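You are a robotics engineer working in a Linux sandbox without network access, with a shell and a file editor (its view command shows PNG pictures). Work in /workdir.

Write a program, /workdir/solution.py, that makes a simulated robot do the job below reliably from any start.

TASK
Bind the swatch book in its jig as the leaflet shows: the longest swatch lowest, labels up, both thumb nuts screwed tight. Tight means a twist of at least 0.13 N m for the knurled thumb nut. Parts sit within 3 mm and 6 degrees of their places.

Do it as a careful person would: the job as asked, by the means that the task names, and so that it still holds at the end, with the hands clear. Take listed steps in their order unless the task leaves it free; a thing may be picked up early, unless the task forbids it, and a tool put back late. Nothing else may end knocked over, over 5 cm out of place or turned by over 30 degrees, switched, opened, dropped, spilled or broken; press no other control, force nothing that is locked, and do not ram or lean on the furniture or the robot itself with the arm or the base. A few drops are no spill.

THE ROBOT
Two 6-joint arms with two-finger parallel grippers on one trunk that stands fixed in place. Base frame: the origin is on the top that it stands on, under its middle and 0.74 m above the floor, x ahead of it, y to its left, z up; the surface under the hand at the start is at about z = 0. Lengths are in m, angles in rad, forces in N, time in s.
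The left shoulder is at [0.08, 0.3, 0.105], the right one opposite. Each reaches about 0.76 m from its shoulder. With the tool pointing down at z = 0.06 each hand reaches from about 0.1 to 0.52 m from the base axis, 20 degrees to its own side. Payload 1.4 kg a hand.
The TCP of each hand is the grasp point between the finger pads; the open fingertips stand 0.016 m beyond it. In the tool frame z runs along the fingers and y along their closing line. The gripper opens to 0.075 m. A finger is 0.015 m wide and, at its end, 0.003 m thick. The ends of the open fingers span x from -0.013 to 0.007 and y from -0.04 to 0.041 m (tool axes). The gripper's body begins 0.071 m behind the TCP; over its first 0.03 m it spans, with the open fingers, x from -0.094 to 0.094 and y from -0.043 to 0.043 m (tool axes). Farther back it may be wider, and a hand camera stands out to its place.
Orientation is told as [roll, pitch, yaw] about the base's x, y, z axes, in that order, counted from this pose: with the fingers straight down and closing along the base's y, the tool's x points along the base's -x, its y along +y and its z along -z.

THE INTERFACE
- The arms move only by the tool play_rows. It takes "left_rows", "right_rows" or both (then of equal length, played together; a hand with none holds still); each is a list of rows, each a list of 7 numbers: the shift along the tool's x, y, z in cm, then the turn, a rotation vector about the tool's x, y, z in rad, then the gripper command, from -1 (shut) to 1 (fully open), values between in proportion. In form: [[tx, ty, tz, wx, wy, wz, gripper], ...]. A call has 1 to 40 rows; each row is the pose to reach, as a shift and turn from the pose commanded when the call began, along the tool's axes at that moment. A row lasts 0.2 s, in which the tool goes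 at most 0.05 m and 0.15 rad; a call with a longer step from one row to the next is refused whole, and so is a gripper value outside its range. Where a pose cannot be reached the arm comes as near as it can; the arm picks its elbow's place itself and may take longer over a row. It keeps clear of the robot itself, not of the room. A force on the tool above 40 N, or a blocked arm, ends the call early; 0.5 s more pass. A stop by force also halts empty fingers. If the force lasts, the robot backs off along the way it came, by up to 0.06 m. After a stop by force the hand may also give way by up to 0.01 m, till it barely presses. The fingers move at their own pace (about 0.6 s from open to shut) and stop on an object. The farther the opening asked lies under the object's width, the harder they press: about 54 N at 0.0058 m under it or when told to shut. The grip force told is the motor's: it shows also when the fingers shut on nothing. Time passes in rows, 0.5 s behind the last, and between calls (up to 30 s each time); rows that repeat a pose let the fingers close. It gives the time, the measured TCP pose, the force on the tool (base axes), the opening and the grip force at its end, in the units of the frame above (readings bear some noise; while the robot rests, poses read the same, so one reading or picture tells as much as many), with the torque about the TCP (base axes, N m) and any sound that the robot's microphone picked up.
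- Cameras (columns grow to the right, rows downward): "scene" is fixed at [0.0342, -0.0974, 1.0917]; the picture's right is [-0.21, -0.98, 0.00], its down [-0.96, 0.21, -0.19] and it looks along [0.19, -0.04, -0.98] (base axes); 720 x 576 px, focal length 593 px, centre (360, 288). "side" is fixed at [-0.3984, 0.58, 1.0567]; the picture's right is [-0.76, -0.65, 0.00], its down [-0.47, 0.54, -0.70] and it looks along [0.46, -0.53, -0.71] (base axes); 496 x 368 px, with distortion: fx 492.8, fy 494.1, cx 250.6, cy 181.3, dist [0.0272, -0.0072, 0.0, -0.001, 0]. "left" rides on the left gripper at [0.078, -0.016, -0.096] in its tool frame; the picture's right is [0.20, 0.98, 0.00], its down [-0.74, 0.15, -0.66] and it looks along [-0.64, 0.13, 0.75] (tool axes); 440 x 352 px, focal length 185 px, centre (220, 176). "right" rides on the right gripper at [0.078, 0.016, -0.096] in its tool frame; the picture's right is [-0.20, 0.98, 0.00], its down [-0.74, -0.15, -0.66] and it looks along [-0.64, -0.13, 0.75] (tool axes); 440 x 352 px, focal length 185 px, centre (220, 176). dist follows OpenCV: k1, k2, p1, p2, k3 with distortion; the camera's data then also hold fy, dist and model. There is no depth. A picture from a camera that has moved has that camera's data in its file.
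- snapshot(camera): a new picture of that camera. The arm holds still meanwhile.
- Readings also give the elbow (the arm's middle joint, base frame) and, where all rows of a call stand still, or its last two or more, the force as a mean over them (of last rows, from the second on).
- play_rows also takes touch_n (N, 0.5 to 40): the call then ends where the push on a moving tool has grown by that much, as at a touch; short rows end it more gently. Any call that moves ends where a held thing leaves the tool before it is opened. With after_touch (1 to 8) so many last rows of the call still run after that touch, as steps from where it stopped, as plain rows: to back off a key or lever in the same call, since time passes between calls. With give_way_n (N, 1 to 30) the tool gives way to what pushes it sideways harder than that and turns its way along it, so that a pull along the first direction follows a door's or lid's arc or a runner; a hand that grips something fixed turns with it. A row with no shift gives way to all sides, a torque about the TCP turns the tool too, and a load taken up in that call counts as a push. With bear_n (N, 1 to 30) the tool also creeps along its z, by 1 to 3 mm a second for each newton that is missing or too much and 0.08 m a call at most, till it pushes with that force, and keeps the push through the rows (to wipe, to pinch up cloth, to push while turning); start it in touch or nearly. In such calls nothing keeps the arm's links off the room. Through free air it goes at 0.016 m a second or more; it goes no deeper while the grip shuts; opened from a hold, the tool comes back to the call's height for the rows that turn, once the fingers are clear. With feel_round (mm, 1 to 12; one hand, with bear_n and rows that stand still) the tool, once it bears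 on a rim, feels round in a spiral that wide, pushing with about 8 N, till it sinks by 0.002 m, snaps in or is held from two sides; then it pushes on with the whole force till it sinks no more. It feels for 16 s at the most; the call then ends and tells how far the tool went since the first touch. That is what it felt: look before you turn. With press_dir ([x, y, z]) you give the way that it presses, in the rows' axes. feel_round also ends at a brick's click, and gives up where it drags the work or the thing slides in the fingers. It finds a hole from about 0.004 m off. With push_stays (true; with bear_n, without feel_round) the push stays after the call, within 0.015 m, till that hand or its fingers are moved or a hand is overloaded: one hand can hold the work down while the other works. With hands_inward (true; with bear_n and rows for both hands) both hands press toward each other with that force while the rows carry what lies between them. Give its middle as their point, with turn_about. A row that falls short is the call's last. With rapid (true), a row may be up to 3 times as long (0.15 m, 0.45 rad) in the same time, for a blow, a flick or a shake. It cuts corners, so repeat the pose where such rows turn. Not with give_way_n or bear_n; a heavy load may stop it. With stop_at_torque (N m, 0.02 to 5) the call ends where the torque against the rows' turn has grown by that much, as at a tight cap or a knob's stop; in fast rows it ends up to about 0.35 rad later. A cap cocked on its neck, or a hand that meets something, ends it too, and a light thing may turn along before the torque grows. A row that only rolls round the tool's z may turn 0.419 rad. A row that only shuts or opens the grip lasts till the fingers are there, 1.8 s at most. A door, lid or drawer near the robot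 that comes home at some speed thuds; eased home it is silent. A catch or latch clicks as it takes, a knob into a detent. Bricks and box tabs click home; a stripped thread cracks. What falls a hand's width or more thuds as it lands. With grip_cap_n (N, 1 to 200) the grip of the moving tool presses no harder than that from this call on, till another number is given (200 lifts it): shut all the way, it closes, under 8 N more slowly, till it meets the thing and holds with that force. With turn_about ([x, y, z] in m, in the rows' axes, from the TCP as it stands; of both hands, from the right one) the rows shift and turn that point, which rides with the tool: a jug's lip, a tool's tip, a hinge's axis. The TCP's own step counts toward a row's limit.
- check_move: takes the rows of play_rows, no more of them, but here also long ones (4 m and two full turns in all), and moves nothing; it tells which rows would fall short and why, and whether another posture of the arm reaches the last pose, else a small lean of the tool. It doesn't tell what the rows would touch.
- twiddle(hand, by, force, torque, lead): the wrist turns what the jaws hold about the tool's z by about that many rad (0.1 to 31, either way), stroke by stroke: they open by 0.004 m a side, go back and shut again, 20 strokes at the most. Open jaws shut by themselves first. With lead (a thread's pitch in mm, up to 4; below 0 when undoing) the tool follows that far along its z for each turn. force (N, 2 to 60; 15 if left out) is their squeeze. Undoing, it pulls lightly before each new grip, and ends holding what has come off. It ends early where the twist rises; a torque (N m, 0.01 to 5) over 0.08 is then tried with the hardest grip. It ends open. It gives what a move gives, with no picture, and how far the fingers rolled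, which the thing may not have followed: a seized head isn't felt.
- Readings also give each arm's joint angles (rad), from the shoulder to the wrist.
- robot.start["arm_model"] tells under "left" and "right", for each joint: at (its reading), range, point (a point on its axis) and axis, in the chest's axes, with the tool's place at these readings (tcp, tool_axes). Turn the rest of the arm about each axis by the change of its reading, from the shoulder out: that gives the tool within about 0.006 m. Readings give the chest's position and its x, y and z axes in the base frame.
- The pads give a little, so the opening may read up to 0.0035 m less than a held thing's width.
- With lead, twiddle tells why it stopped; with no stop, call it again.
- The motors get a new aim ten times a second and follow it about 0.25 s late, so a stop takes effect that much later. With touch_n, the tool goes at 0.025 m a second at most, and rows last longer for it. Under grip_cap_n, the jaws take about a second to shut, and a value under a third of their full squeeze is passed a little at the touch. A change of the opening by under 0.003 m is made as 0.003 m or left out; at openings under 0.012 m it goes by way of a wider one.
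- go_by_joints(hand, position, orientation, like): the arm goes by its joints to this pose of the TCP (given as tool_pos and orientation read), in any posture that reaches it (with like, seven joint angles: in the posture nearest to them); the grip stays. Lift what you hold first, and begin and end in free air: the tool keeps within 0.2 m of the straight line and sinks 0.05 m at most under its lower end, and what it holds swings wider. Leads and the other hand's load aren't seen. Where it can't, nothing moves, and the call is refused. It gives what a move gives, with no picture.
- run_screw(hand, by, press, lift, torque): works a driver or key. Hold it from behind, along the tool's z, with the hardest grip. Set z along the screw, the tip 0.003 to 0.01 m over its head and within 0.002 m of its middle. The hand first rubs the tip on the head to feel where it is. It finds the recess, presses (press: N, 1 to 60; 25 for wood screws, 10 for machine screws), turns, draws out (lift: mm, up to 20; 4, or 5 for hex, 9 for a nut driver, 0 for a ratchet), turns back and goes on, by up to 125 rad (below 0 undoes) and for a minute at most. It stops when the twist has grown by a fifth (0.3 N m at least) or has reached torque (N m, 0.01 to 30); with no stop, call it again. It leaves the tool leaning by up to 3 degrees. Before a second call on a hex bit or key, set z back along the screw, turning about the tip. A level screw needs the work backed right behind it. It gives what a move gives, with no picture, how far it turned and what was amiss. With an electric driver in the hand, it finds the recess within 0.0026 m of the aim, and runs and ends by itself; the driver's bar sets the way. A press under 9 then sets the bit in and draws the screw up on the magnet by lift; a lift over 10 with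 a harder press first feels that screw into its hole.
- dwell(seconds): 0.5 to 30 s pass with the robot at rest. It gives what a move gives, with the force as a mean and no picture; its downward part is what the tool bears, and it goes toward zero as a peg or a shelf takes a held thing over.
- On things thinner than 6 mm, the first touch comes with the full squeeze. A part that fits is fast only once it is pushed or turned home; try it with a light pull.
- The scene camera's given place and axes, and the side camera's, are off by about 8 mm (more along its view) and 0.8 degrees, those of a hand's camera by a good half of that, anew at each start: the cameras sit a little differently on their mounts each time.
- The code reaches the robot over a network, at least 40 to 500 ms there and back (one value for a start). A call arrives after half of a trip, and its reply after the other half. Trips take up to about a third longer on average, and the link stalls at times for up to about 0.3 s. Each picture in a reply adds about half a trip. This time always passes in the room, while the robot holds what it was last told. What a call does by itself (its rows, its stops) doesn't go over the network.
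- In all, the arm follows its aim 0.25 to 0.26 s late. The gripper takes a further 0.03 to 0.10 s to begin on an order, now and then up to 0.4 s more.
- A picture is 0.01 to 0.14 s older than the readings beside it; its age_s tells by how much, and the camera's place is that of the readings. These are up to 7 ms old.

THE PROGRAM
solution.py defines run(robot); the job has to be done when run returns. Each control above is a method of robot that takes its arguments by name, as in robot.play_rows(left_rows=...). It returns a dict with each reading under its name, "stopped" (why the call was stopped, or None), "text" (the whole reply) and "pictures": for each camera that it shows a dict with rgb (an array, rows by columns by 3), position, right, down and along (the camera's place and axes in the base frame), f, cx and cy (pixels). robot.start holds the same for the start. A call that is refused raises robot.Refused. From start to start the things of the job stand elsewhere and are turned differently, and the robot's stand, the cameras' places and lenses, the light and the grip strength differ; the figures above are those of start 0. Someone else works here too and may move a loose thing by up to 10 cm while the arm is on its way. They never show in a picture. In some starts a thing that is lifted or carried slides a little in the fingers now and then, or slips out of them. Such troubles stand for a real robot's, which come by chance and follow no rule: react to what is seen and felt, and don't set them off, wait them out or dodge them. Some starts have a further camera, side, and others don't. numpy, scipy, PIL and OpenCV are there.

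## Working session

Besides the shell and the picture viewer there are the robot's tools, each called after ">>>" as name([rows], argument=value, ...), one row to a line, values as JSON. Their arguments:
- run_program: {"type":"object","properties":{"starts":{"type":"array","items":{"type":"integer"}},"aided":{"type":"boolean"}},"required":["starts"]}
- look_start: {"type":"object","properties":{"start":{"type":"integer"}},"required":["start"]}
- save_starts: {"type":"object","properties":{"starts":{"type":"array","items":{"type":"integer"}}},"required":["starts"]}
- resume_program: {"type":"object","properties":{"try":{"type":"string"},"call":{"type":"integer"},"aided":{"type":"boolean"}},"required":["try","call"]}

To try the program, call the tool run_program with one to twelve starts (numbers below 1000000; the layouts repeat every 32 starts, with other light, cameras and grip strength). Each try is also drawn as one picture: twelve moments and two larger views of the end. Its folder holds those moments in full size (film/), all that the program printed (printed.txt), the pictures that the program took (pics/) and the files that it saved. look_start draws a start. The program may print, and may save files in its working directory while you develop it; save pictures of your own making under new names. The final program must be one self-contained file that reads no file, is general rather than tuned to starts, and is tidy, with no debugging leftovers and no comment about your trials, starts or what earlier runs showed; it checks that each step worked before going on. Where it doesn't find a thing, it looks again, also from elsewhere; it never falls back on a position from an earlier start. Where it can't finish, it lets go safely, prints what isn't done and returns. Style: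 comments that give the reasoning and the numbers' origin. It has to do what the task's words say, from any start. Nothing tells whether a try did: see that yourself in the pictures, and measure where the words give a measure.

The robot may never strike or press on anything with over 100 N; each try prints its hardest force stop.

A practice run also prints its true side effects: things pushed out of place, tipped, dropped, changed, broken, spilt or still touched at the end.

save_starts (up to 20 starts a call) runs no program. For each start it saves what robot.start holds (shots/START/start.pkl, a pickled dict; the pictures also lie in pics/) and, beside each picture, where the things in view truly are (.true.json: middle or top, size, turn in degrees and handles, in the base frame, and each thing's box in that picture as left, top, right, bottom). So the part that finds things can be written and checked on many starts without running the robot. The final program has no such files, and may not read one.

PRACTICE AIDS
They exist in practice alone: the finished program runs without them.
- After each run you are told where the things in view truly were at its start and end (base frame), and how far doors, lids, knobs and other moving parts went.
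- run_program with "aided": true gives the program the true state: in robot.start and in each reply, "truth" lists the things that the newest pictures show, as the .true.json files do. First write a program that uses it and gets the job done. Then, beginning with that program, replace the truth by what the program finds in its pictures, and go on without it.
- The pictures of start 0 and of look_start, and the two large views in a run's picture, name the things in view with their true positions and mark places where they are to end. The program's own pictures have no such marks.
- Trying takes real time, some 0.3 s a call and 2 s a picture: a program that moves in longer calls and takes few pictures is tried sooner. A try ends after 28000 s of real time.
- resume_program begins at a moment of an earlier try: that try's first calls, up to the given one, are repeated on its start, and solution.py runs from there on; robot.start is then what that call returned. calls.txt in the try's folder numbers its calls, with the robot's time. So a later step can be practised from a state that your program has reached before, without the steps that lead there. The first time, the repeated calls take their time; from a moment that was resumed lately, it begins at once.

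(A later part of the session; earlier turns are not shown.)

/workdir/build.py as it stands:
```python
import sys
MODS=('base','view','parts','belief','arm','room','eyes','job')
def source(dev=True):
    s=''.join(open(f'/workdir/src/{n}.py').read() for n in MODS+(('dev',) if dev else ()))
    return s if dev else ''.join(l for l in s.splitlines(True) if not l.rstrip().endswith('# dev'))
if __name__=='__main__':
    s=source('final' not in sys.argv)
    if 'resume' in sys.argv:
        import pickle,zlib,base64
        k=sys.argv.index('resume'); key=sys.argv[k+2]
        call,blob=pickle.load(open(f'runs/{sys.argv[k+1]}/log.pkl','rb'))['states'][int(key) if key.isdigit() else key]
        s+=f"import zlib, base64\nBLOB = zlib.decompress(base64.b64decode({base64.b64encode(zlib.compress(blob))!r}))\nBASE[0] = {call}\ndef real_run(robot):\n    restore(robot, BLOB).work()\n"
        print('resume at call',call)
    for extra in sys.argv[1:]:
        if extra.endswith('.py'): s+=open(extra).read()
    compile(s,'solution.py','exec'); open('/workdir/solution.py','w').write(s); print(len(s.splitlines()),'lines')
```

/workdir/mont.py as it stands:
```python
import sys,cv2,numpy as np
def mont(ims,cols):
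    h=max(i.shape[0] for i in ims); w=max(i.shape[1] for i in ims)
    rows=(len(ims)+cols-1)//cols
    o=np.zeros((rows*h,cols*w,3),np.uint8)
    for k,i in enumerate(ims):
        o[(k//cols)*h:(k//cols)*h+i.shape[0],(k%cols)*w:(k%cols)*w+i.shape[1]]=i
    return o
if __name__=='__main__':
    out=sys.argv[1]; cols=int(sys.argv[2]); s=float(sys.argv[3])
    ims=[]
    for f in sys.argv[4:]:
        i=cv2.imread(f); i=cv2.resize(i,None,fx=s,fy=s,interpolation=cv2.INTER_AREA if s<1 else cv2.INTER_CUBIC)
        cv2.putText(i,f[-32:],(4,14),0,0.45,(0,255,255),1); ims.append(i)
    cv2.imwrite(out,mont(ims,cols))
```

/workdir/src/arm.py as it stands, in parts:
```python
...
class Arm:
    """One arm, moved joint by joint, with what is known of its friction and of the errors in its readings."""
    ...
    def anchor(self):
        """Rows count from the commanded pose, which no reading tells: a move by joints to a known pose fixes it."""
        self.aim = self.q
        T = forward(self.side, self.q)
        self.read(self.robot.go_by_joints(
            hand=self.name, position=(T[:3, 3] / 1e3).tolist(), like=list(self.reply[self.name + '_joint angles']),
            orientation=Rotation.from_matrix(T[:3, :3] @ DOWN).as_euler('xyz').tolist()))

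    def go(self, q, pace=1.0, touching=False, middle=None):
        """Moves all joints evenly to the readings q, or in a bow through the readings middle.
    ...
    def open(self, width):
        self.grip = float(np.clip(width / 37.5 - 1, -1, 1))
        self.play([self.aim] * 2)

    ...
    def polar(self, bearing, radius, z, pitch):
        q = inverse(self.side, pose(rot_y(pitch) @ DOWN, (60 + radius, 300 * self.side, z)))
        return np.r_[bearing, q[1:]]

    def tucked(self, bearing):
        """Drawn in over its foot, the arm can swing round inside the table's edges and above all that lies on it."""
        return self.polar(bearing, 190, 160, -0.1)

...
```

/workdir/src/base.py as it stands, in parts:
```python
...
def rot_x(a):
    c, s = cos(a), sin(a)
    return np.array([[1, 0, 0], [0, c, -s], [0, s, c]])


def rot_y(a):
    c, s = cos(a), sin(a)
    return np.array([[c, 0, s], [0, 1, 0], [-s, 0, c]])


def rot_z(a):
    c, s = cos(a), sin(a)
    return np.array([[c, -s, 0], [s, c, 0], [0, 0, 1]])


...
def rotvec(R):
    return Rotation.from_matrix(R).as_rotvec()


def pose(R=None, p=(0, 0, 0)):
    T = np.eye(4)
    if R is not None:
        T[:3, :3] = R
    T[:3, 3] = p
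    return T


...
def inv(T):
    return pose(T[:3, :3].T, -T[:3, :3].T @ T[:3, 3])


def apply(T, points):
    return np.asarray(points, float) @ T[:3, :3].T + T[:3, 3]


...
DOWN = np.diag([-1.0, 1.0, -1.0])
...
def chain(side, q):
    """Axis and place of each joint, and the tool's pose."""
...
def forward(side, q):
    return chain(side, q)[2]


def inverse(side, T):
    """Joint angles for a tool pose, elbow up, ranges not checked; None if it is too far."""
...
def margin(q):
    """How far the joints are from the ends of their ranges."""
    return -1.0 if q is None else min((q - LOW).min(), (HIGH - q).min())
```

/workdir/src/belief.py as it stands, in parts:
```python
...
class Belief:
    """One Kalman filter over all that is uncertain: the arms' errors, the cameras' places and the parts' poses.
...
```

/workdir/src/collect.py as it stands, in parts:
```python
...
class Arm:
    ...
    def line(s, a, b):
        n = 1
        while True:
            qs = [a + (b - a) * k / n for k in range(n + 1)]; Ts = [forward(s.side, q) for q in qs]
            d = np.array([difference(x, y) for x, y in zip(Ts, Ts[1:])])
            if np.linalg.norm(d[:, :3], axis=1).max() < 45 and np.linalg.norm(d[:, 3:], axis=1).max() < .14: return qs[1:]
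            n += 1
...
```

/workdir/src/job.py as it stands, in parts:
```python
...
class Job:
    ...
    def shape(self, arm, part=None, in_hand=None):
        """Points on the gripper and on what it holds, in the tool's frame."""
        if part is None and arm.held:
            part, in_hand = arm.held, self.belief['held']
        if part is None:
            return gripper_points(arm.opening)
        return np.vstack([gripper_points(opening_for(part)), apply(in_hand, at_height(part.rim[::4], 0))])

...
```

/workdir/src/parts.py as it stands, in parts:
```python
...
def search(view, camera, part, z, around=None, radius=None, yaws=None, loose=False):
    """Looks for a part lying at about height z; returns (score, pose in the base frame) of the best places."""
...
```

```bash
cd /workdir && python - <<'E'
import pickle
L=pickle.load(open('runs/014_start33/log.pkl','rb'))
print(L['calls'][284][2]['stopped']); print([l for l in L['calls'][284][2]['text'].splitlines() if 'reach' in l])
E
python vw.py 014_start33 570 575 577 582 585 589 z5 "c(160,290,130,250)" n3; cp v/a.png v/b.png; python vw.py 014_start59 467 469 485 492 509 507 z5 "c(160,290,130,250)" n3; python -c "
import cv2,numpy as np
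cv2.imwrite('v/a.png',cv2.resize(np.vstack([cv2.imread('v/b.png'),cv2.imread('v/a.png')]),None,fx=.75,fy=.75,interpolation=cv2.INTER_AREA))"
```

```text
None
["left hand out of reach, approached as far as the arm can: row 5 (row 5: the arm would meet the robot's body; short by 0.004 m and 0.017 rad)"]
```

View /workdir/v/a.png

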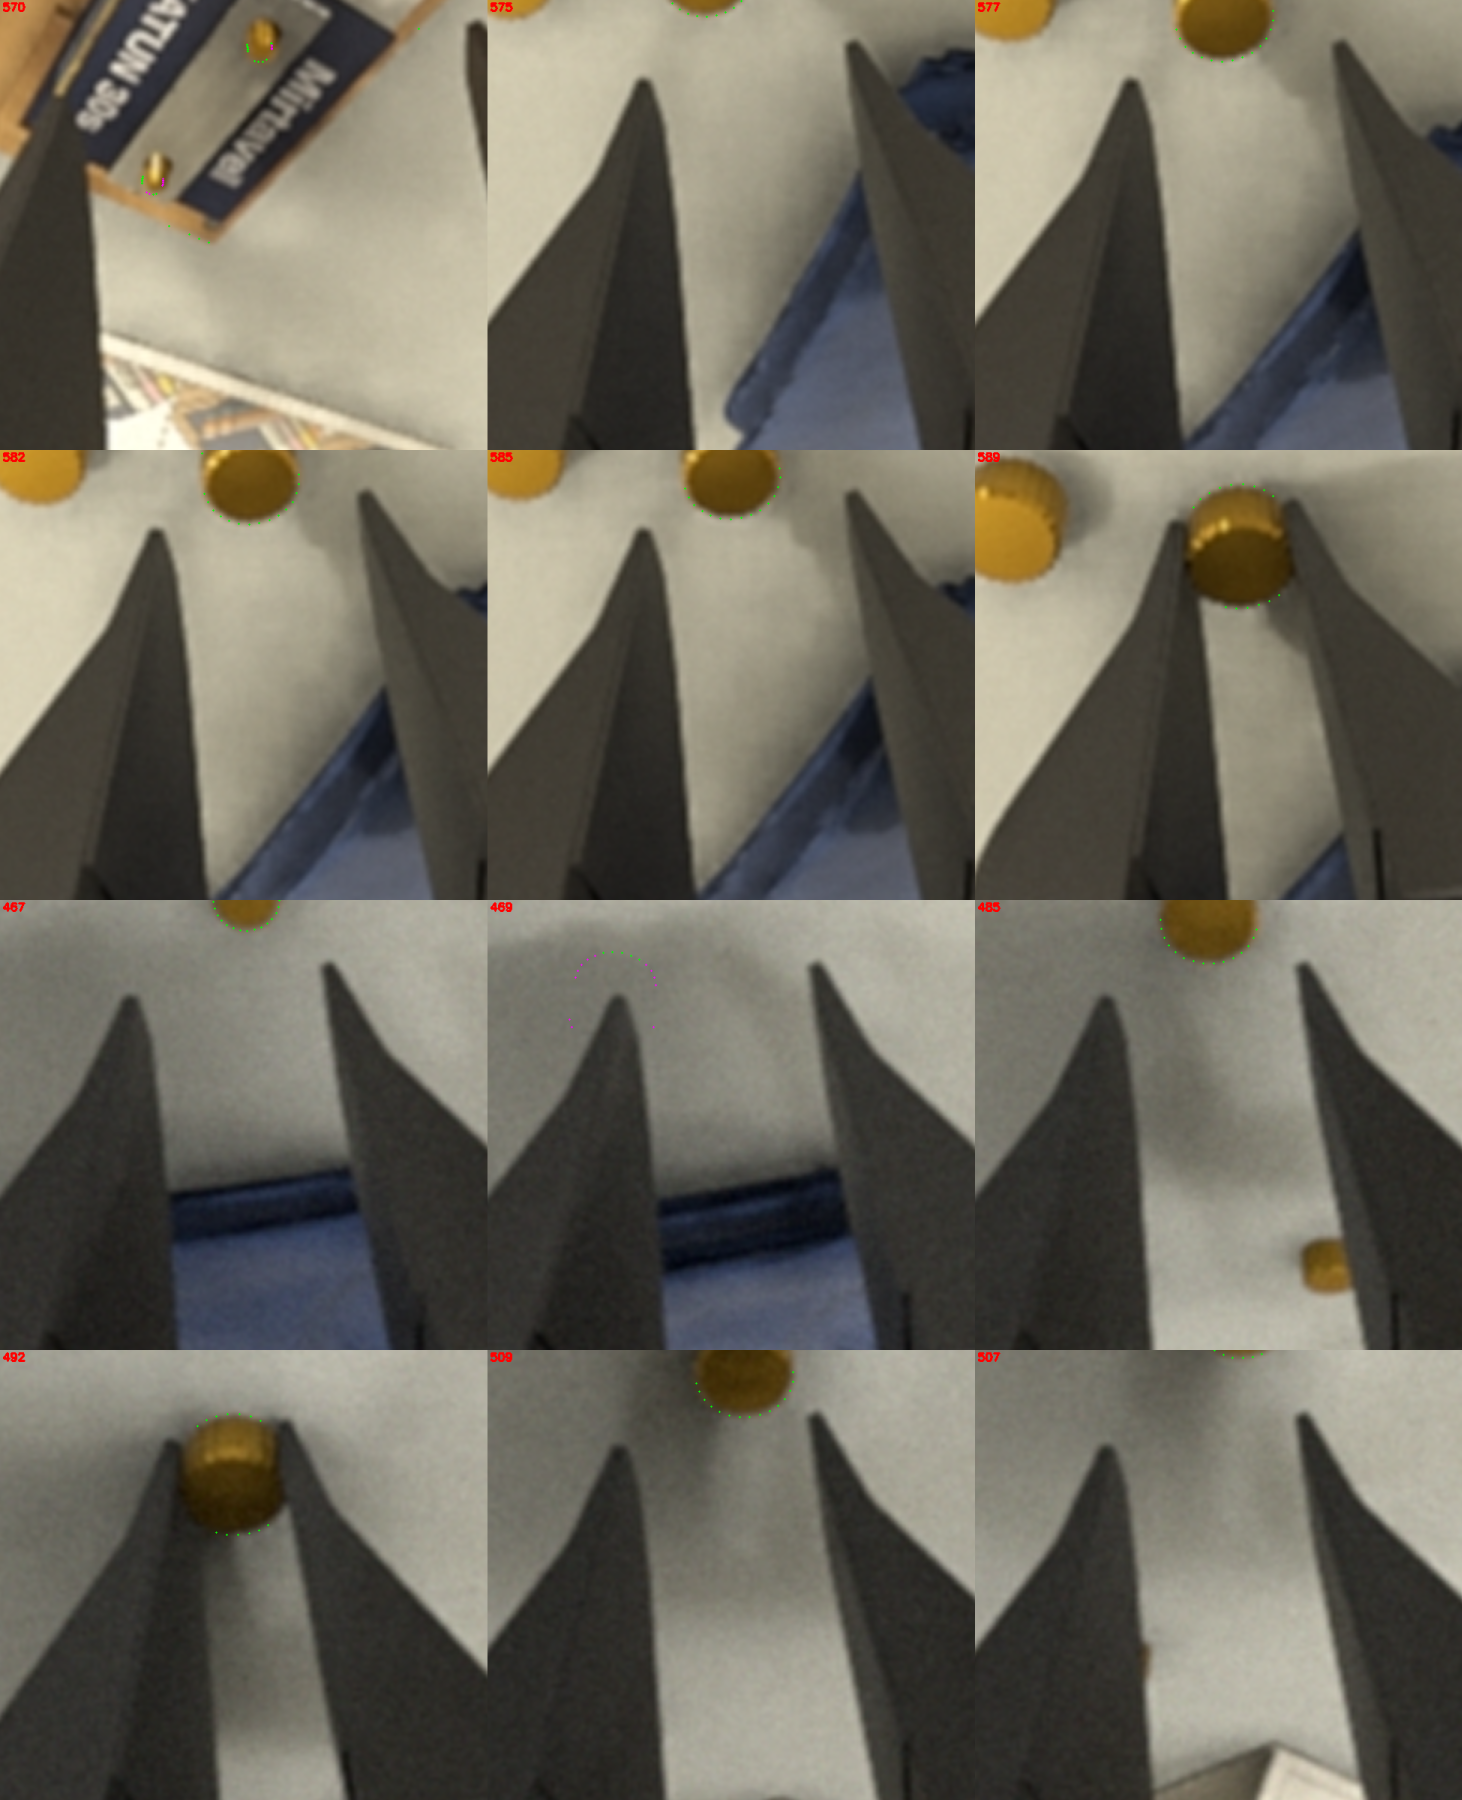

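```bash
cd /workdir && cat > x_self.py <<'E'

def real_run(robot):
    B = Belief(); arms = [Arm(robot, B, n) for n in ('left', 'right')]
    for a in arms: a.anchor()
    for a in arms: a.go(a.tucked(a.q[0]), 1.5)
    rng = np.random.default_rng(int(1e4 * robot.start['left_tool_pos'][0])); out = []
    for a, b in (arms, arms[::-1]):
        b.go(b.tucked(b.side * 2.35), 1.5); a.go(a.tucked(0), 1.5); a.go(a.polar(0, 300, 130, -0.2), 1.5)
        n = 0
        while n < 250:
            pitch, tilt, roll, z = rng.uniform(-0.7, 0.45), rng.normal(0, 0.06), rng.uniform(-1.9, 1.9) * rng.choice([.3, 1]), rng.uniform(10, 140)
            if n % 3: b0 = b1 = rng.uniform(-0.6, 0.6); r0, r1 = 300, 30
            else: b0 = -a.side * 0.6; b1 = -a.side * 2.0; r0 = r1 = rng.uniform(150, 480)
            qs = []
            for s in np.linspace(0, 1, 37):
                bb = b0 + (b1 - b0) * s; r = r0 + (r1 - r0) * s
                q = inverse(a.side, pose(rot_z(bb) @ rot_y(pitch) @ rot_x(tilt) @ rot_z(roll) @ DOWN, (60 + r * cos(bb), 300 * a.side + r * sin(bb), z)))
                if margin(q) < 0.02:
                    if qs: break
                    continue
                qs.append(q)
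            if len(qs) < 8: continue
            qs = [a.aim + (qs[0] - a.aim) * s for s in (1 / 3, 2 / 3)] + qs
            steps = [inv(forward(a.side, a.aim)) @ forward(a.side, q) for q in qs]
            rows = [[*(D[:3, 3] / 10).tolist(), *rotvec(D[:3, :3]).tolist(), 1] for D in steps]; n += 1
            try: out.append((a.side, qs, robot.check_move(**{a.name + '_rows': rows})['text']))
            except robot.Refused as e: out.append((a.side, qs, 'refused ' + str(e)))
        a.go(a.tucked(0), 1.5)
    pickle.dump(out, open('self.pkl', 'wb'))
E
python build.py x_self.py
```

```text
1672 lines
```

>>> run_program(starts=[33,36], aided=true)

```text
start 33: the program ran to its end; ended at 72 s after 512 calls; force stops 0; side effects: none; picture: runs/015_start33/film.png
truly, at the start (base frame, m): back board middle [0.347, 0.168, 0.025], turned -5.0 degrees; black swatch card middle [0.266, -0.323, 0.014], turned -93.0 degrees; blue swatch card middle [0.19, 0.181, 0.014], turned -99.0 degrees; green swatch card middle [0.217, 0.349, 0.014], turned -99.0 degrees; red swatch card middle [0.276, -0.154, 0.014], turned -93.0 degrees; orange swatch card middle [0.204, 0.265, 0.014], turned -99.0 degrees; yellow swatch card middle [0.261, -0.408, 0.014], turned -93.0 degrees; pink swatch card middle [0.177, 0.097, 0.014], turned -99.0 degrees; white swatch card middle [0.138, -0.096, 0.002], turned 19.0 degrees; header card middle [0.435, -0.173, 0.014], turned -107.0 degrees; binding strip middle [0.413, -0.25, 0.014], turned -107.0 degrees; knurled thumb nut middle [0.412, -0.427, 0.007], turned -2.0 degrees; knurled thumb nut middle [0.453, -0.414, 0.007], turned -97.0 degrees; ribbed rest middle [0.425, -0.207, 0.006], turned -107.0 degrees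; ribbed rest middle [0.269, -0.279, 0.006], turned -93.0 degrees; ribbed rest middle [0.197, 0.22, 0.006], turned -99.0 degrees
truly, at the end (base frame, m): back board middle [0.347, 0.168, 0.025], turned -5.0 degrees; black swatch card middle [0.266, -0.323, 0.014], turned -93.0 degrees; blue swatch card middle [0.19, 0.181, 0.014], turned -99.0 degrees; green swatch card middle [0.217, 0.349, 0.014], turned -99.0 degrees; red swatch card middle [0.276, -0.154, 0.014], turned -93.0 degrees; orange swatch card middle [0.204, 0.265, 0.014], turned -99.0 degrees; yellow swatch card middle [0.261, -0.408, 0.014], turned -93.0 degrees; pink swatch card middle [0.177, 0.097, 0.014], turned -99.0 degrees; white swatch card middle [0.138, -0.096, 0.002], turned 19.0 degrees; header card middle [0.435, -0.173, 0.014], turned -107.0 degrees; binding strip middle [0.413, -0.25, 0.014], turned -107.0 degrees; knurled thumb nut middle [0.412, -0.427, 0.007], turned -2.0 degrees; knurled thumb nut middle [0.453, -0.414, 0.007], turned -97.0 degrees; ribbed rest middle [0.269, -0.279, 0.006], turned -93.0 degrees; ribbed rest middle [0.425, -0.207, 0.006], turned -107.0 degrees; ribbed rest middle [0.197, 0.22, 0.006], turned -99.0 degrees
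calls 512 troubles 0 []

start 36: the program ran to its end; ended at 212 s after 512 calls; force stops 0; side effects: none; picture: runs/015_start36/film.png
truly, at the start (base frame, m): back board middle [0.378, 0.235, 0.025], turned -5.0 degrees; black swatch card middle [0.234, -0.305, 0.014], turned -81.0 degrees; blue swatch card middle [0.24, 0.189, 0.014], turned -80.0 degrees; green swatch card middle [0.21, 0.356, 0.014], turned -80.0 degrees; red swatch card middle [0.208, -0.137, 0.014], turned -81.0 degrees; orange swatch card middle [0.225, 0.272, 0.014], turned -80.0 degrees; yellow swatch card middle [0.248, -0.389, 0.014], turned -81.0 degrees; pink swatch card middle [0.256, 0.105, 0.014], turned -80.0 degrees; white swatch card middle [0.421, -0.102, 0.017], turned 63.0 degrees; header card middle [0.393, -0.121, 0.014], turned -92.0 degrees; binding strip middle [0.391, -0.201, 0.014], turned -92.0 degrees; knurled thumb nut middle [0.366, -0.396, 0.007], turned 13.0 degrees; knurled thumb nut middle [0.371, -0.262, 0.007], turned 93.0 degrees; ribbed rest middle [0.392, -0.156, 0.006], turned -92.0 degrees; ribbed rest middle [0.233, 0.228, 0.006], turned -80.0 degrees; ribbed rest middle [0.227, -0.26, 0.006], turned -81.0 degrees
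truly, at the end (base frame, m): back board middle [0.378, 0.235, 0.025], turned -5.0 degrees; black swatch card middle [0.234, -0.305, 0.014], turned -81.0 degrees; blue swatch card middle [0.24, 0.189, 0.014], turned -80.0 degrees; green swatch card middle [0.21, 0.356, 0.014], turned -80.0 degrees; red swatch card middle [0.208, -0.137, 0.014], turned -81.0 degrees; orange swatch card middle [0.225, 0.272, 0.014], turned -80.0 degrees; yellow swatch card middle [0.248, -0.389, 0.014], turned -81.0 degrees; pink swatch card middle [0.256, 0.105, 0.014], turned -80.0 degrees; white swatch card middle [0.421, -0.102, 0.017], turned 63.0 degrees; header card middle [0.393, -0.121, 0.014], turned -92.0 degrees; binding strip middle [0.391, -0.201, 0.014], turned -92.0 degrees; knurled thumb nut middle [0.366, -0.396, 0.007], turned 13.0 degrees; knurled thumb nut middle [0.371, -0.262, 0.007], turned 93.0 degrees; ribbed rest middle [0.227, -0.26, 0.006], turned -81.0 degrees; ribbed rest middle [0.392, -0.156, 0.006], turned -92.0 degrees; ribbed rest middle [0.233, 0.228, 0.006], turned -80.0 degrees
calls 512 troubles 0 []
```

```bash
cd /workdir && cat > t_self.py <<'E'
import pickle,re,build,collections
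exec(build.source())
D=pickle.load(open('runs/015_start33/self.pkl','rb'))+pickle.load(open('runs/015_start36/self.pkl','rb'))
ok=[];bad=[];why=collections.Counter()
for side,qs,t in D:
    m=re.search(r'\(rows? (\d+)[^:]*: ([^;)]*)',t); k=int(m.group(1))-1 if m else len(qs)
    if m:
        m2=re.search(r'fall short: rows? (\d+)',t); k=int(m2.group(1))-1
    why[m.group(2) if m else t[:40]]+=1
    if 'refused' in t: continue
    ok+=[(side,q) for q in qs[2:k]]
    if m and k>2 and ('body' in m.group(2) or 'itself' in m.group(2)): bad.append((side,qs[k],qs[k-1],abs(qs[k][0]-qs[k-1][0])>.02))
if __name__=='__main__':
    print(why,len(ok),len(bad)); print([t for _,_,t in D[:6]])
    import matplotlib; matplotlib.use('Agg')
E
python t_self.py 2>&1 | cut -c1-1800
```

```text
Counter({"the arm would meet the robot's body": 912, 'every row is in reach': 77, 'the arm would meet the other arm': 6, 'joint 6 at its end (1 is at the shoulder': 5}) 24128 906
['every row is in reach', "left hand would fall short: row 29, 30, 31, 32, 33, 34, 35, 36, 37, 38 (row 29: the arm would meet the robot's body; short by 0.008 m and 0.0 rad; no clear posture reaches the last pose from here)", "left hand would fall short: row 15, 16, 17, 18, 19, 20, 21, 22, 23, 24, 25, 26, 27, 28, 29, 30, 31, 32, 33, 34, 35 (row 15: the arm would meet the robot's body; short by 0.007 m and 0.0 rad; no clear posture reaches the last pose from here)", "left hand would fall short: row 32, 33, 34, 35, 36, 37, 38, 39 (row 32: the arm would meet the robot's body; short by 0.006 m and 0.017 rad; no clear posture reaches the last pose from here; it does with the tool turned by [-0.419, -0.262, 0.157] rad about the base axes)", "left hand would fall short: row 24, 25, 26, 27, 28, 29, 30, 31, 32 (row 24: the arm would meet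 the robot's body; short by 0.007 m and 0.0 rad; no clear posture reaches the last pose from here)", "left hand would fall short: row 19, 20, 21, 22, 23, 24, 25, 26, 27, 28, 29, 30, 31, 32, 33, 34, 35, 36, 37 (row 19: the arm would meet the robot's body; short by 0.008 m and 0.0 rad; no clear posture reaches the last pose from here)"]
Traceback (most recent call last):
  File "/workdir/t_self.py", line 15, in <module>
    import matplotlib; matplotlib.use('Agg')
    ^^^^^^^^^^^^^^^^^
ModuleNotFoundError: No module named 'matplotlib'
```

```bash
cd /workdir && cat > t_self2.py <<'E'
from t_self import *
np.set_printoptions(precision=1,suppress=True,linewidth=200)
rad=[b for b in bad if not b[3]]; arc=[b for b in bad if b[3]]
print(len(rad),len(arc))
def feat(side,q):
    _,pl,T=chain(side,q); R=rot_z(-q[0]); L=R@T[:3,:3]; p=R@(T[:3,3]-[60,300*side,0])
    return p,np.degrees([asin(-L[0,2]*1),q[5]*side]),q
rows=[]
for side,qb,qo,_ in rad:
    p,a,q=feat(side,(qb+qo)/2); rows.append([a[0],abs(a[1]),p[2],p[0],*np.degrees(q[1:4])])
rows=np.array(rows)
for lo,hi in ((0,15),(15,35),(35,70),(70,120)):
    print('roll',lo,hi)
    for p0 in range(-40,25,10):
        m=rows[(rows[:,1]>=lo)&(rows[:,1]<hi)&(rows[:,0]>=p0)&(rows[:,0]<p0+10)]; m=m[np.argsort(m[:,2])]
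        print(' pitch',p0,' '.join(f'{r[2]:.0f}:{r[3]:.0f}' for r in m[::max(len(m)//14,1)]))
E
python t_self2.py
```

```text
459 447
roll 0 15
 pitch -40 13:191 20:199 27:206 43:214 44:205 58:186 65:214 83:175 86:206 93:206 96:206 98:203 103:176 114:144 121:182 135:175
 pitch -30 15:198 18:211 26:199 35:163 40:198 40:190 49:206 70:176 84:167 92:168 96:183 98:183 110:139 125:109 138:136
 pitch -20 10:199 16:168 36:198 45:189 63:176 72:176 79:122 80:169 84:153 96:71 100:130 106:92 111:116 115:137 120:70 124:101 129:94
 pitch -10 11:165 22:182 28:139 36:138 41:160 44:168 48:153 52:131 61:93 72:154 74:77 81:71 98:76 103:123 112:71 113:93 116:70 118:101
 pitch 0 18:108 19:145 25:139 30:154 36:154 43:85 50:70 58:116 63:116 69:116 85:86 89:78 92:86 96:100 103:77 106:93 119:79
 pitch 10 10:137 11:109 12:116 18:131 23:131 26:139 27:108 35:131 37:100 43:116 58:93 59:108 62:114 65:101 66:116 69:69 79:93 81:79 86:86 87:92 92:101 94:85 94:64 98:71 101:94 102:64 102:86
 pitch 20 13:109 25:116 25:86 27:115 28:124 31:108 31:109 38:109 44:101 65:94 68:94 82:64 84:93 88:64 98:86 98:86 100:63
roll 15 35
 pitch -40 13:154 17:198 30:191 30:206 34:172 35:204 43:197 48:168 54:183 54:172 56:179 58:146 61:176 66:205 83:108 85:211 90:168 103:197 109:193 109:181 115:163 117:173
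 pitch -30 12:169 16:180 30:124 35:205 38:166 43:199 51:204 56:199 59:176 70:115 75:123 79:190 81:190 92:78 109:159 137:101
 pitch -20 16:135 20:189 21:183 21:130 23:139 24:182 26:190 26:191 27:176 33:156 34:182 35:139 37:156 39:123 45:123 53:172 60:100 72:91 73:166 74:176 75:174 98:146 108:100
 pitch -10 28:138 29:116 40:153 40:99 41:133 44:153 48:131 57:93 62:161 68:97 78:78 80:136 86:116 90:131 90:108 91:56 94:78 96:77 98:85 109:93 115:85 125:79
 pitch 0 17:94 40:100 46:100 46:78 47:124 50:86 52:101 53:138 58:120 62:123 74:91 78:79 80:92 80:114 85:90 90:92 93:77 99:81 101:78 102:91 110:71 122:78 131:91
 pitch 10 20:63 31:94 35:107 44:123 46:71 58:100 63:70 71:79 77:79 81:90 87:86 89:85 92:78 95:78
 pitch 20 31:56 36:101 44:94 48:64 57:63 63:86 68:83 69:64 73:86 78:71 84:78 85:78 96:71 97:71 100:79
roll 35 70
 pitch -40 16:169
 pitch -30 52:135
 pitch -20 18:122 47:123 60:139 124:99
 pitch -10 16:107 21:126 21:114 24:120 35:117 54:104 59:119 66:109 68:115 72:115 78:107 113:103
 pitch 0 23:90 29:116 41:118 42:120 45:99 45:106 45:99 53:106 66:111 69:107 70:97 70:105 78:93 81:106 81:105 86:104 98:103
 pitch 10 11:99 11:96 24:105 35:105 46:108 52:92 60:96 65:86 70:102 74:108 91:92 104:106
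 pitch 20 16:85 17:98 23:93 28:70 44:99 51:97 69:99 76:93 81:97
roll 70 120
 pitch -40 
 pitch -30 
 pitch -20 40:140
 pitch -10 
 pitch 0 27:119 29:124 35:116 45:113 51:115 60:118 71:111 87:112
 pitch 10 26:108 37:103 53:106 60:101 69:103
 pitch 20 66:96 72:99
```

```bash
cd /workdir && cat > t_self2.py <<'E'
from t_self import *
from scipy.optimize import least_squares
np.set_printoptions(precision=1,suppress=True,linewidth=200)
def prep(L):
    C=[chain(s,q) for s,q in L]; side=np.array([s for s,_ in L]); P=np.array([c[1] for c in C]); T=np.array([c[2] for c in C])
    M=np.ones((len(L),3)); M[:,1]=side
    return P*M[:,None],T[:,:3,:3]*M[:,:,None]*M[:,None,:],T[:,:3,3]*M
Bd=prep([(s,(a+b)/2) for s,a,b,_ in bad]); Ok=prep(ok[::7]); isarc=np.array([b[3] for b in bad])
def seg(X,a,b):
    d=b-a; t=np.clip(((X-a)*d).sum(-1)/(d*d).sum(-1),0,1); return np.linalg.norm(X-a-t[...,None]*d,axis=-1)
def gaps(p,D):
    P,R,t=D; S=p[:4*N].reshape(N,4); rb,hb,ru,px,rw,rf,xb=p[4*N:]
    X=np.einsum('nij,kj->nki',R,S[:,:3])+t[:,None]; X=np.concatenate([X,P[:,4:5],P[:,3:4]],1); r=np.r_[S[:,3],rw,rf]
    g=[np.hypot(X[...,0]-px,X[...,1])-r-45, seg(X,np.array([xb,300,0.]),np.array([xb,300,hb]))-r-rb, (seg(X,P[:,1:2],P[:,2:3])-r-ru)+np.r_[np.zeros(N),999,999]]
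    return np.stack(g,1)
best=None; rng=np.random.default_rng(0)
for trial in range(12):
    S0=np.array([[100,-20,-110,25],[80,25,-90,25],[-70,25,-86,25],[-70,-25,-86,25],[0,0,0,35],[80,-25,-90,25]],float); N=len(S0)
    p0=np.r_[S0.ravel(),55,100,35,0,40,40,60]; p1=p0+rng.normal(0,12,len(p0))*(trial>0)
    f=lambda p:np.r_[gaps(p,Bd).min((1,2)),np.minimum(gaps(p,Ok).min((1,2)),0),(p-p0)/15]
    r=least_squares(f,p1,loss='soft_l1',f_scale=4,max_nfev=40)
    if best is None or r.cost<best.cost: best=r
p=best.x; print(best.cost); print(p[:4*N].reshape(N,4),p[4*N:]); g=gaps(p,Bd); m=g.min((1,2))
for k in (False,True): print('arc',k,np.percentile(m[isarc==k],[0,1,5,25,50,75,95,99,100]))
print(collections.Counter(divmod(int(i),g.shape[2]) for i in g.reshape(len(g),-1).argmin(1)))
print('ok',np.percentile(gaps(p,Ok).min((1,2)),[0,.1,1,5]))
E
python t_self2.py
```

```text
16085.239152401597
[[  26.8  -84.2 -274.   -26.3]
 [  53.2    7.8  -99.7  -30.6]
 [ -28.5   28.9  -52.7   15.9]
 [ -83.7  -56.4  -78.3  -20.1]
 [   5.2  -55.3  -48.5  -15.6]
 [  90.4  -19.  -122.5  -18.6]] [106.7  85.9  73.3  16.4 -19.2 -23.6  36.5]
arc False [-16.3 -11.7  -7.6  -3.2   0.6   3.7   8.2  12.6  19.1]
arc True [-23.1 -18.2 -11.3  -5.3   0.9   7.   26.4  57.9  88.1]
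Counter({(2, 5): 304, (2, 2): 169, (0, 4): 77, (2, 4): 70, (0, 3): 55, (0, 5): 48, (1, 5): 39, (0, 2): 38, (1, 2): 19, (0, 1): 18, (0, 0): 17, (2, 1): 15, (1, 4): 13, (0, 7): 13, (2, 0): 4, (1, 1): 4, (1, 3): 2, (2, 3): 1})
ok [-21.8 -18.9  -4.2   3.7]
```

```bash
cd /workdir && cat > t_self3.py <<'E'
from t_self import *
im=np.full((900,1800,3),255,np.uint8)
def px(p): return int(700-1.6*p[1]),int(650-1.6*p[0])
def pz(r,z): return int(1250+1.8*r),int(800-1.8*z)
for side,qb,qo,arc in bad:
    q=(qb+qo)/2; _,pl,T=chain(side,q); M=np.array([1,side,1]); cam=apply(T,[78,-16*side,-96])
    if arc:
        cv2.circle(im,px(T[:3,3]*M),2,(0,0,255),-1); cv2.circle(im,px(cam*M),2,(255,0,0),-1); cv2.circle(im,px(pl[4]*M),2,(0,160,0),-1)
    else:
        R=rot_z(-q[0]); c=R@(cam-[60,300*side,0]); t=R@(T[:3,3]-[60,300*side,0]); e=R@(pl[2]-[60,300*side,0])
        cv2.circle(im,pz(c[0],c[2]),2,(255,0,0) if abs(c[1])<30 else (255,200,150),-1); cv2.circle(im,pz(t[0],t[2]),2,(0,0,255),-1); cv2.circle(im,pz(e[0],e[2]),2,(0,160,0),-1)
for p in ([0,0],[60,300],[60,-300]): cv2.circle(im,px(p),64,(0,0,0),1)
cv2.circle(im,pz(20,105),5,(0,0,0),-1); cv2.line(im,pz(0,0),pz(300,0),(0,0,0))
cv2.imwrite('v/a.png',im)
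E
python t_self3.py
```

```text
(no output)
```

View /workdir/v/a.png

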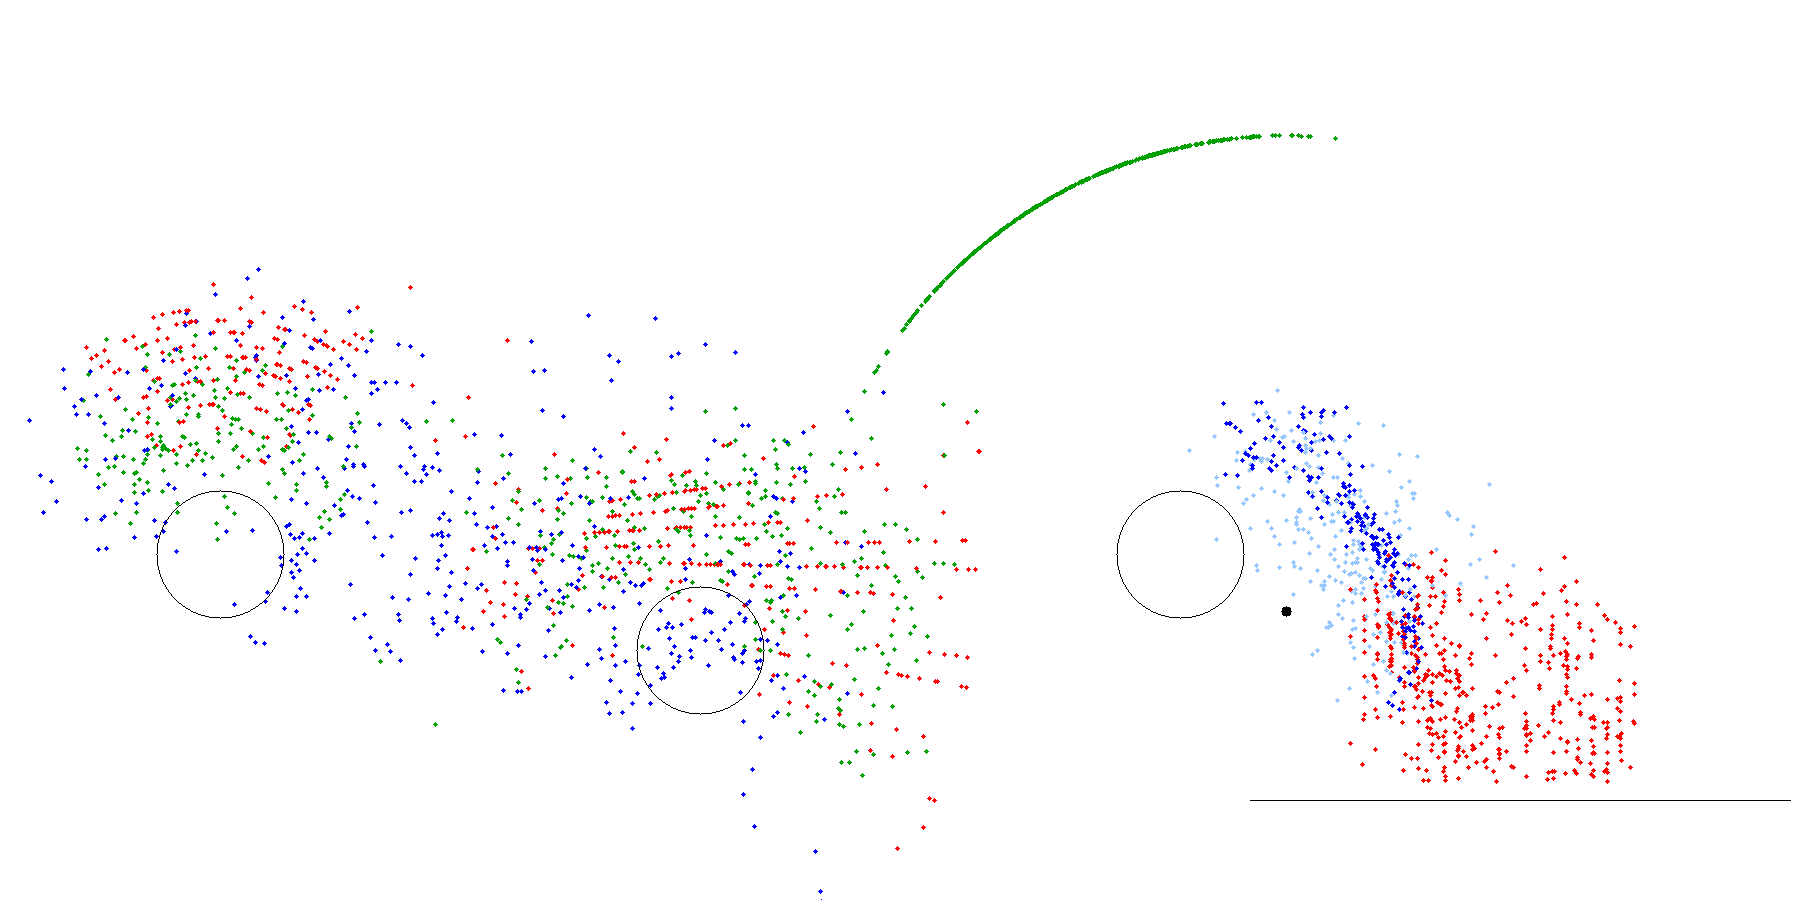

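```bash
cd /workdir && cat > t_self2.py <<'E'
from t_self import *
from scipy.optimize import least_squares
np.set_printoptions(precision=1,suppress=True,linewidth=200)
def prep(L):
    C=[chain(s,q) for s,q in L]; side=np.array([s for s,_ in L]); P=np.array([c[1] for c in C]); T=np.array([c[2] for c in C])
    M=np.ones((len(L),3)); M[:,1]=side
    return P*M[:,None],T[:,:3,:3]*M[:,:,None]*M[:,None,:],T[:,:3,3]*M
Bd=prep([(s,(a+b)/2) for s,a,b,_ in bad]); Ok=prep(ok[::7]); isarc=Bd[2][:,1]<-1e9
isarc=np.array([abs(hypot(*(forward(s,a)[:2,3]-[60,300*s]))-hypot(*(forward(s,b)[:2,3]-[60,300*s])))<.1 for s,a,b,_ in bad]); print(isarc.sum())
def seg(X,a,b):
    d=b-a; t=np.clip(((X-a)*d).sum(-1)/(d*d).sum(-1),0,1); return np.linalg.norm(X-a-t[...,None]*d,axis=-1)
def gaps(p,D):
    P,R,t=D; S=p[:4*N].reshape(N,4); rb,hb,ru,px,rp,rw,rf,rs=p[4*N:]
    X=np.einsum('nij,kj->nki',R,S[:,:3])+t[:,None]; X=np.concatenate([X,P[:,4:5],P[:,3:4]],1); r=np.r_[S[:,3],rw,rf]
    g=[np.hypot(X[...,0]-px,X[...,1])-r-rp, seg(X,np.array([60,300,0.]),np.array([60,300,hb]))-r-rb, (seg(X,P[:,1:2],P[:,2:3])-r-ru)+np.r_[np.zeros(N),999,999], np.linalg.norm(X-P[:,1:2],axis=-1)-r-rs]
    return np.stack(g,1)
best=None; rng=np.random.default_rng(0)
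for trial in range(14):
    S0=np.array([[88,-30,-112,22],[88,0,-112,22],[65,22,-86,22],[-65,22,-86,22],[-65,-22,-86,22],[0,0,0,25],[65,-22,-86,22],[-44,0,-130,30]],float); N=len(S0)
    p0=np.r_[S0.ravel(),45,60,35,-50,35,35,35,45]; p1=p0+rng.normal(0,10,len(p0))*(trial>0)
    f=lambda p:np.r_[gaps(p,Bd).min((1,2)),np.minimum(gaps(p,Ok).min((1,2)),0),(p-p0)/5]
    r=least_squares(f,p1,loss='soft_l1',f_scale=4,max_nfev=30)
    if best is None or r.cost<best.cost: best=r
p=best.x; print(best.cost); print(p[:4*N].reshape(N,4),p[4*N:]); g=gaps(p,Bd); m=g.min((1,2))
for k in (False,True): print('arc',k,np.percentile(m[isarc==k],[0,1,5,25,50,75,95,99,100]))
print(collections.Counter(divmod(int(i),g.shape[2]) for i in g.reshape(len(g),-1).argmin(1)))
print('ok',np.percentile(gaps(p,Ok).min((1,2)),[0,.1,1,5]))
for i in np.argsort(-m)[:8]: print(m[i].round(),isarc[i],Bd[2][i],np.degrees(bad[i][1]),bad[i][0])
E
python t_self2.py
```

```text
281
17059.887855707973
[[  82.   -19.1  -80.7   18.5]
 [  72.5   13.  -131.1    0.1]
 [  47.9    8.9  -98.6    8.5]
 [ -88.5   46.5 -262.7   21.5]
 [   1.1  -49.   -47.7   26.2]
 [ -25.9   29.8  -52.8   49.4]
 [  87.5  -17.9 -114.2   21.7]
 [ -83.1  -49.6  -78.3   19.5]] [46.4 54.3 20.7 22.1  4.5 34.4 17.9 37.8]
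arc False [-15.4 -10.6  -8.   -2.5  -0.1   2.7   8.2  16.6  25.3]
arc True [-21.9 -20.6 -15.3  -4.7   2.   11.1  45.4  74.7  82.4]
Counter({(3, 5): 190, (3, 0): 119, (3, 6): 101, (0, 4): 86, (2, 0): 86, (3, 4): 81, (0, 7): 51, (0, 6): 45, (0, 5): 25, (3, 1): 16, (0, 3): 14, (0, 2): 13, (0, 0): 12, (1, 5): 10, (0, 9): 10, (3, 2): 10, (0, 8): 7, (0, 1): 7, (3, 8): 7, (1, 4): 6, (1, 6): 5, (2, 6): 2, (3, 7): 2, (1, 1): 1})
ok [-22.5 -19.7  -4.8   4.5]
82.0 True [  85.8 -152.    59. ] [ 91.9  43.2 -30.4  72.2   2.1 -59.7] -1
79.0 True [  68.4 -163.8   56.9] [ 94.7  30.2  -6.6  44.   -2.6 -43. ] -1
77.0 True [ -62.8 -106.8   36.2] [106.7  44.7 -27.7  72.1  -5.3  33.6] -1
74.0 True [-111.1 -140.   106.7] [-108.2   26.6  -11.1   44.6   -9.4  -10. ] 1
73.0 True [ 141.9 -167.1   34.1] [ 83.4  37.8 -14.9  46.6  -4.6  -7. ] -1
71.0 True [ 124.2 -173.9   14.9] [ 80.5  47.4 -27.6  57.9   1.9  25.6] -1
62.0 True [  67.4 -112.2   29.9] [ 91.9  48.3 -31.9  86.8  10.5 -88.6] -1
62.0 True [ 124.3 -174.5   11.4] [ 79.4  40.5 -13.8  44.2   5.1  25. ] -1
```

```bash
cd /workdir && cat > t_self2.py <<'E'
from t_self import *
from scipy.optimize import least_squares
np.set_printoptions(precision=0,suppress=True,linewidth=200)
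def prep(L):
    C=[chain(s,q) for s,q in L]; side=np.array([s for s,_ in L]); P=np.array([c[1] for c in C]); T=np.array([c[2] for c in C])
    M=np.ones((len(L),3)); M[:,1]=side
    return P*M[:,None],T[:,:3,:3]*M[:,:,None]*M[:,None,:],T[:,:3,3]*M
Bd=prep([(s,(a+b)/2) for s,a,b,_ in bad]); Ok=prep(ok[::7])
isarc=np.array([abs(hypot(*(forward(s,a)[:2,3]-[60,300*s]))-hypot(*(forward(s,b)[:2,3]-[60,300*s])))<.1 for s,a,b,_ in bad]); print(isarc.sum())
def seg(X,a,b):
    d=b-a; t=np.clip(((X-a)*d).sum(-1)/(d*d).sum(-1),0,1); return np.linalg.norm(X-a-t[...,None]*d,axis=-1)
def gaps(p,D):
    P,R,t=D; S=p[:4*N].reshape(N,4); rb,hb,ru,px,rp,rw,rf,rs,ro=p[4*N:]
    X=np.einsum('nij,kj->nki',R,S[:,:3])+t[:,None]; X=np.concatenate([X,P[:,4:5],P[:,3:4],(P[:,3:4]*2+P[:,2:3])/3],1); r=np.r_[S[:,3],rw,rf,rf]
    g=[np.hypot(X[...,0]-px,X[...,1])-r-rp, seg(X,np.array([60,300,0.]),np.array([60,300,hb]))-r-rb, (seg(X,P[:,1:2],P[:,2:3])-r-ru)+np.r_[np.zeros(N),999,999,999], np.linalg.norm(X-P[:,1:2],axis=-1)-r-rs,seg(X,np.array([60,-300,0.]),np.array([60,-300,105]))-r-ro]
    return np.stack(g,1)
best=None; rng=np.random.default_rng(0)
for trial in range(16):
    S0=np.array([[84,-19,-81,20],[87,-18,-114,22],[-30,30,-53,35],[-30,-30,-53,35],[-70,-30,-86,22],[-70,30,-86,22],[0,35,0,15],[0,-35,0,15]],float); N=len(S0)
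    p0=np.r_[S0.ravel(),45,60,22,0,20,35,25,38,60]; p1=p0+rng.normal(0,10,len(p0))*(trial>0)
    f=lambda p:np.r_[gaps(p,Bd).min((1,2)),np.minimum(gaps(p,Ok).min((1,2)),0),(p-p0)/4]
    r=least_squares(f,p1,loss='soft_l1',f_scale=4,max_nfev=30)
    if best is None or r.cost<best.cost: best=r
p=best.x; print(best.cost); print(p[:4*N].reshape(N,4),p[4*N:]); g=gaps(p,Bd); m=g.min((1,2))
for k in (False,True): print('arc',k,np.percentile(m[isarc==k],[0,1,5,25,50,75,95,99,100]))
print(collections.Counter(divmod(int(i),g.shape[2]) for i in g.reshape(len(g),-1).argmin(1)))
print('ok',np.percentile(gaps(p,Ok).min((1,2)),[0,.1,1,5]))
for i in np.argsort(-m)[:8]: print(m[i].round(),isarc[i],Bd[2][i],np.degrees(bad[i][1]),bad[i][0])
E
python t_self2.py
```

```text
281
12268.873438974502
[[  79.  -19.  -84.   21.]
 [  82.  -16. -115.   24.]
 [ -11.   45.  -63.   31.]
 [  -3.  -48.  -57.   26.]
 [ -89.  -45.  -81.   18.]
 [-101.   56. -128.   24.]
 [  -7.   38.   -6.   22.]
 [   4.  -37.   29.   17.]] [41. 64. 21. 23.  2. 40. 19. 38. 87.]
arc False [-9. -7. -5. -2. -0.  2.  6. 12. 17.]
arc True [-24. -22. -16.  -5.   3.  11.  22.  42.  50.]
Counter({(3, 0): 135, (3, 2): 117, (3, 1): 116, (2, 0): 81, (3, 6): 73, (0, 3): 65, (3, 3): 64, (0, 4): 42, (0, 1): 36, (0, 10): 25, (0, 5): 20, (0, 8): 18, (3, 7): 17, (0, 0): 15, (0, 7): 13, (1, 7): 10, (0, 9): 9, (3, 8): 9, (0, 2): 7, (4, 5): 6, (1, 2): 6, (4, 4): 5, (4, 6): 4, (2, 1): 3, (1, 1): 2, (4, 7): 2, (0, 6): 2, (4, 2): 2, (1, 6): 1, (1, 3): 1})
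ok [-23. -16.  -5.   4.]
50.0 True [ 92. 115.  11.] [-58. -25.  64.  39. -11. -73.] 1
43.0 True [-124. -124.  132.] [110.  29. -21.  61.   1.  50.] -1
42.0 True [127.  41.  11.] [ 91. -22.  72.   6.  -7. -97.] -1
42.0 True [ 21. 122.  58.] [130. -22.  51.  55. -16. -55.] -1
39.0 True [ 34. 115.  50.] [125. -43.  65.  42. -15. -63.] -1
38.0 True [ -54. -140.  122.] [-110.   25.  -13.   57.   -3.   66.] 1
37.0 True [87. 98. 16.] [82. 14. 28. 62. -3. 15.] -1
36.0 True [ -63. -107.   36.] [107.  45. -28.  72.  -5.  34.] -1
```

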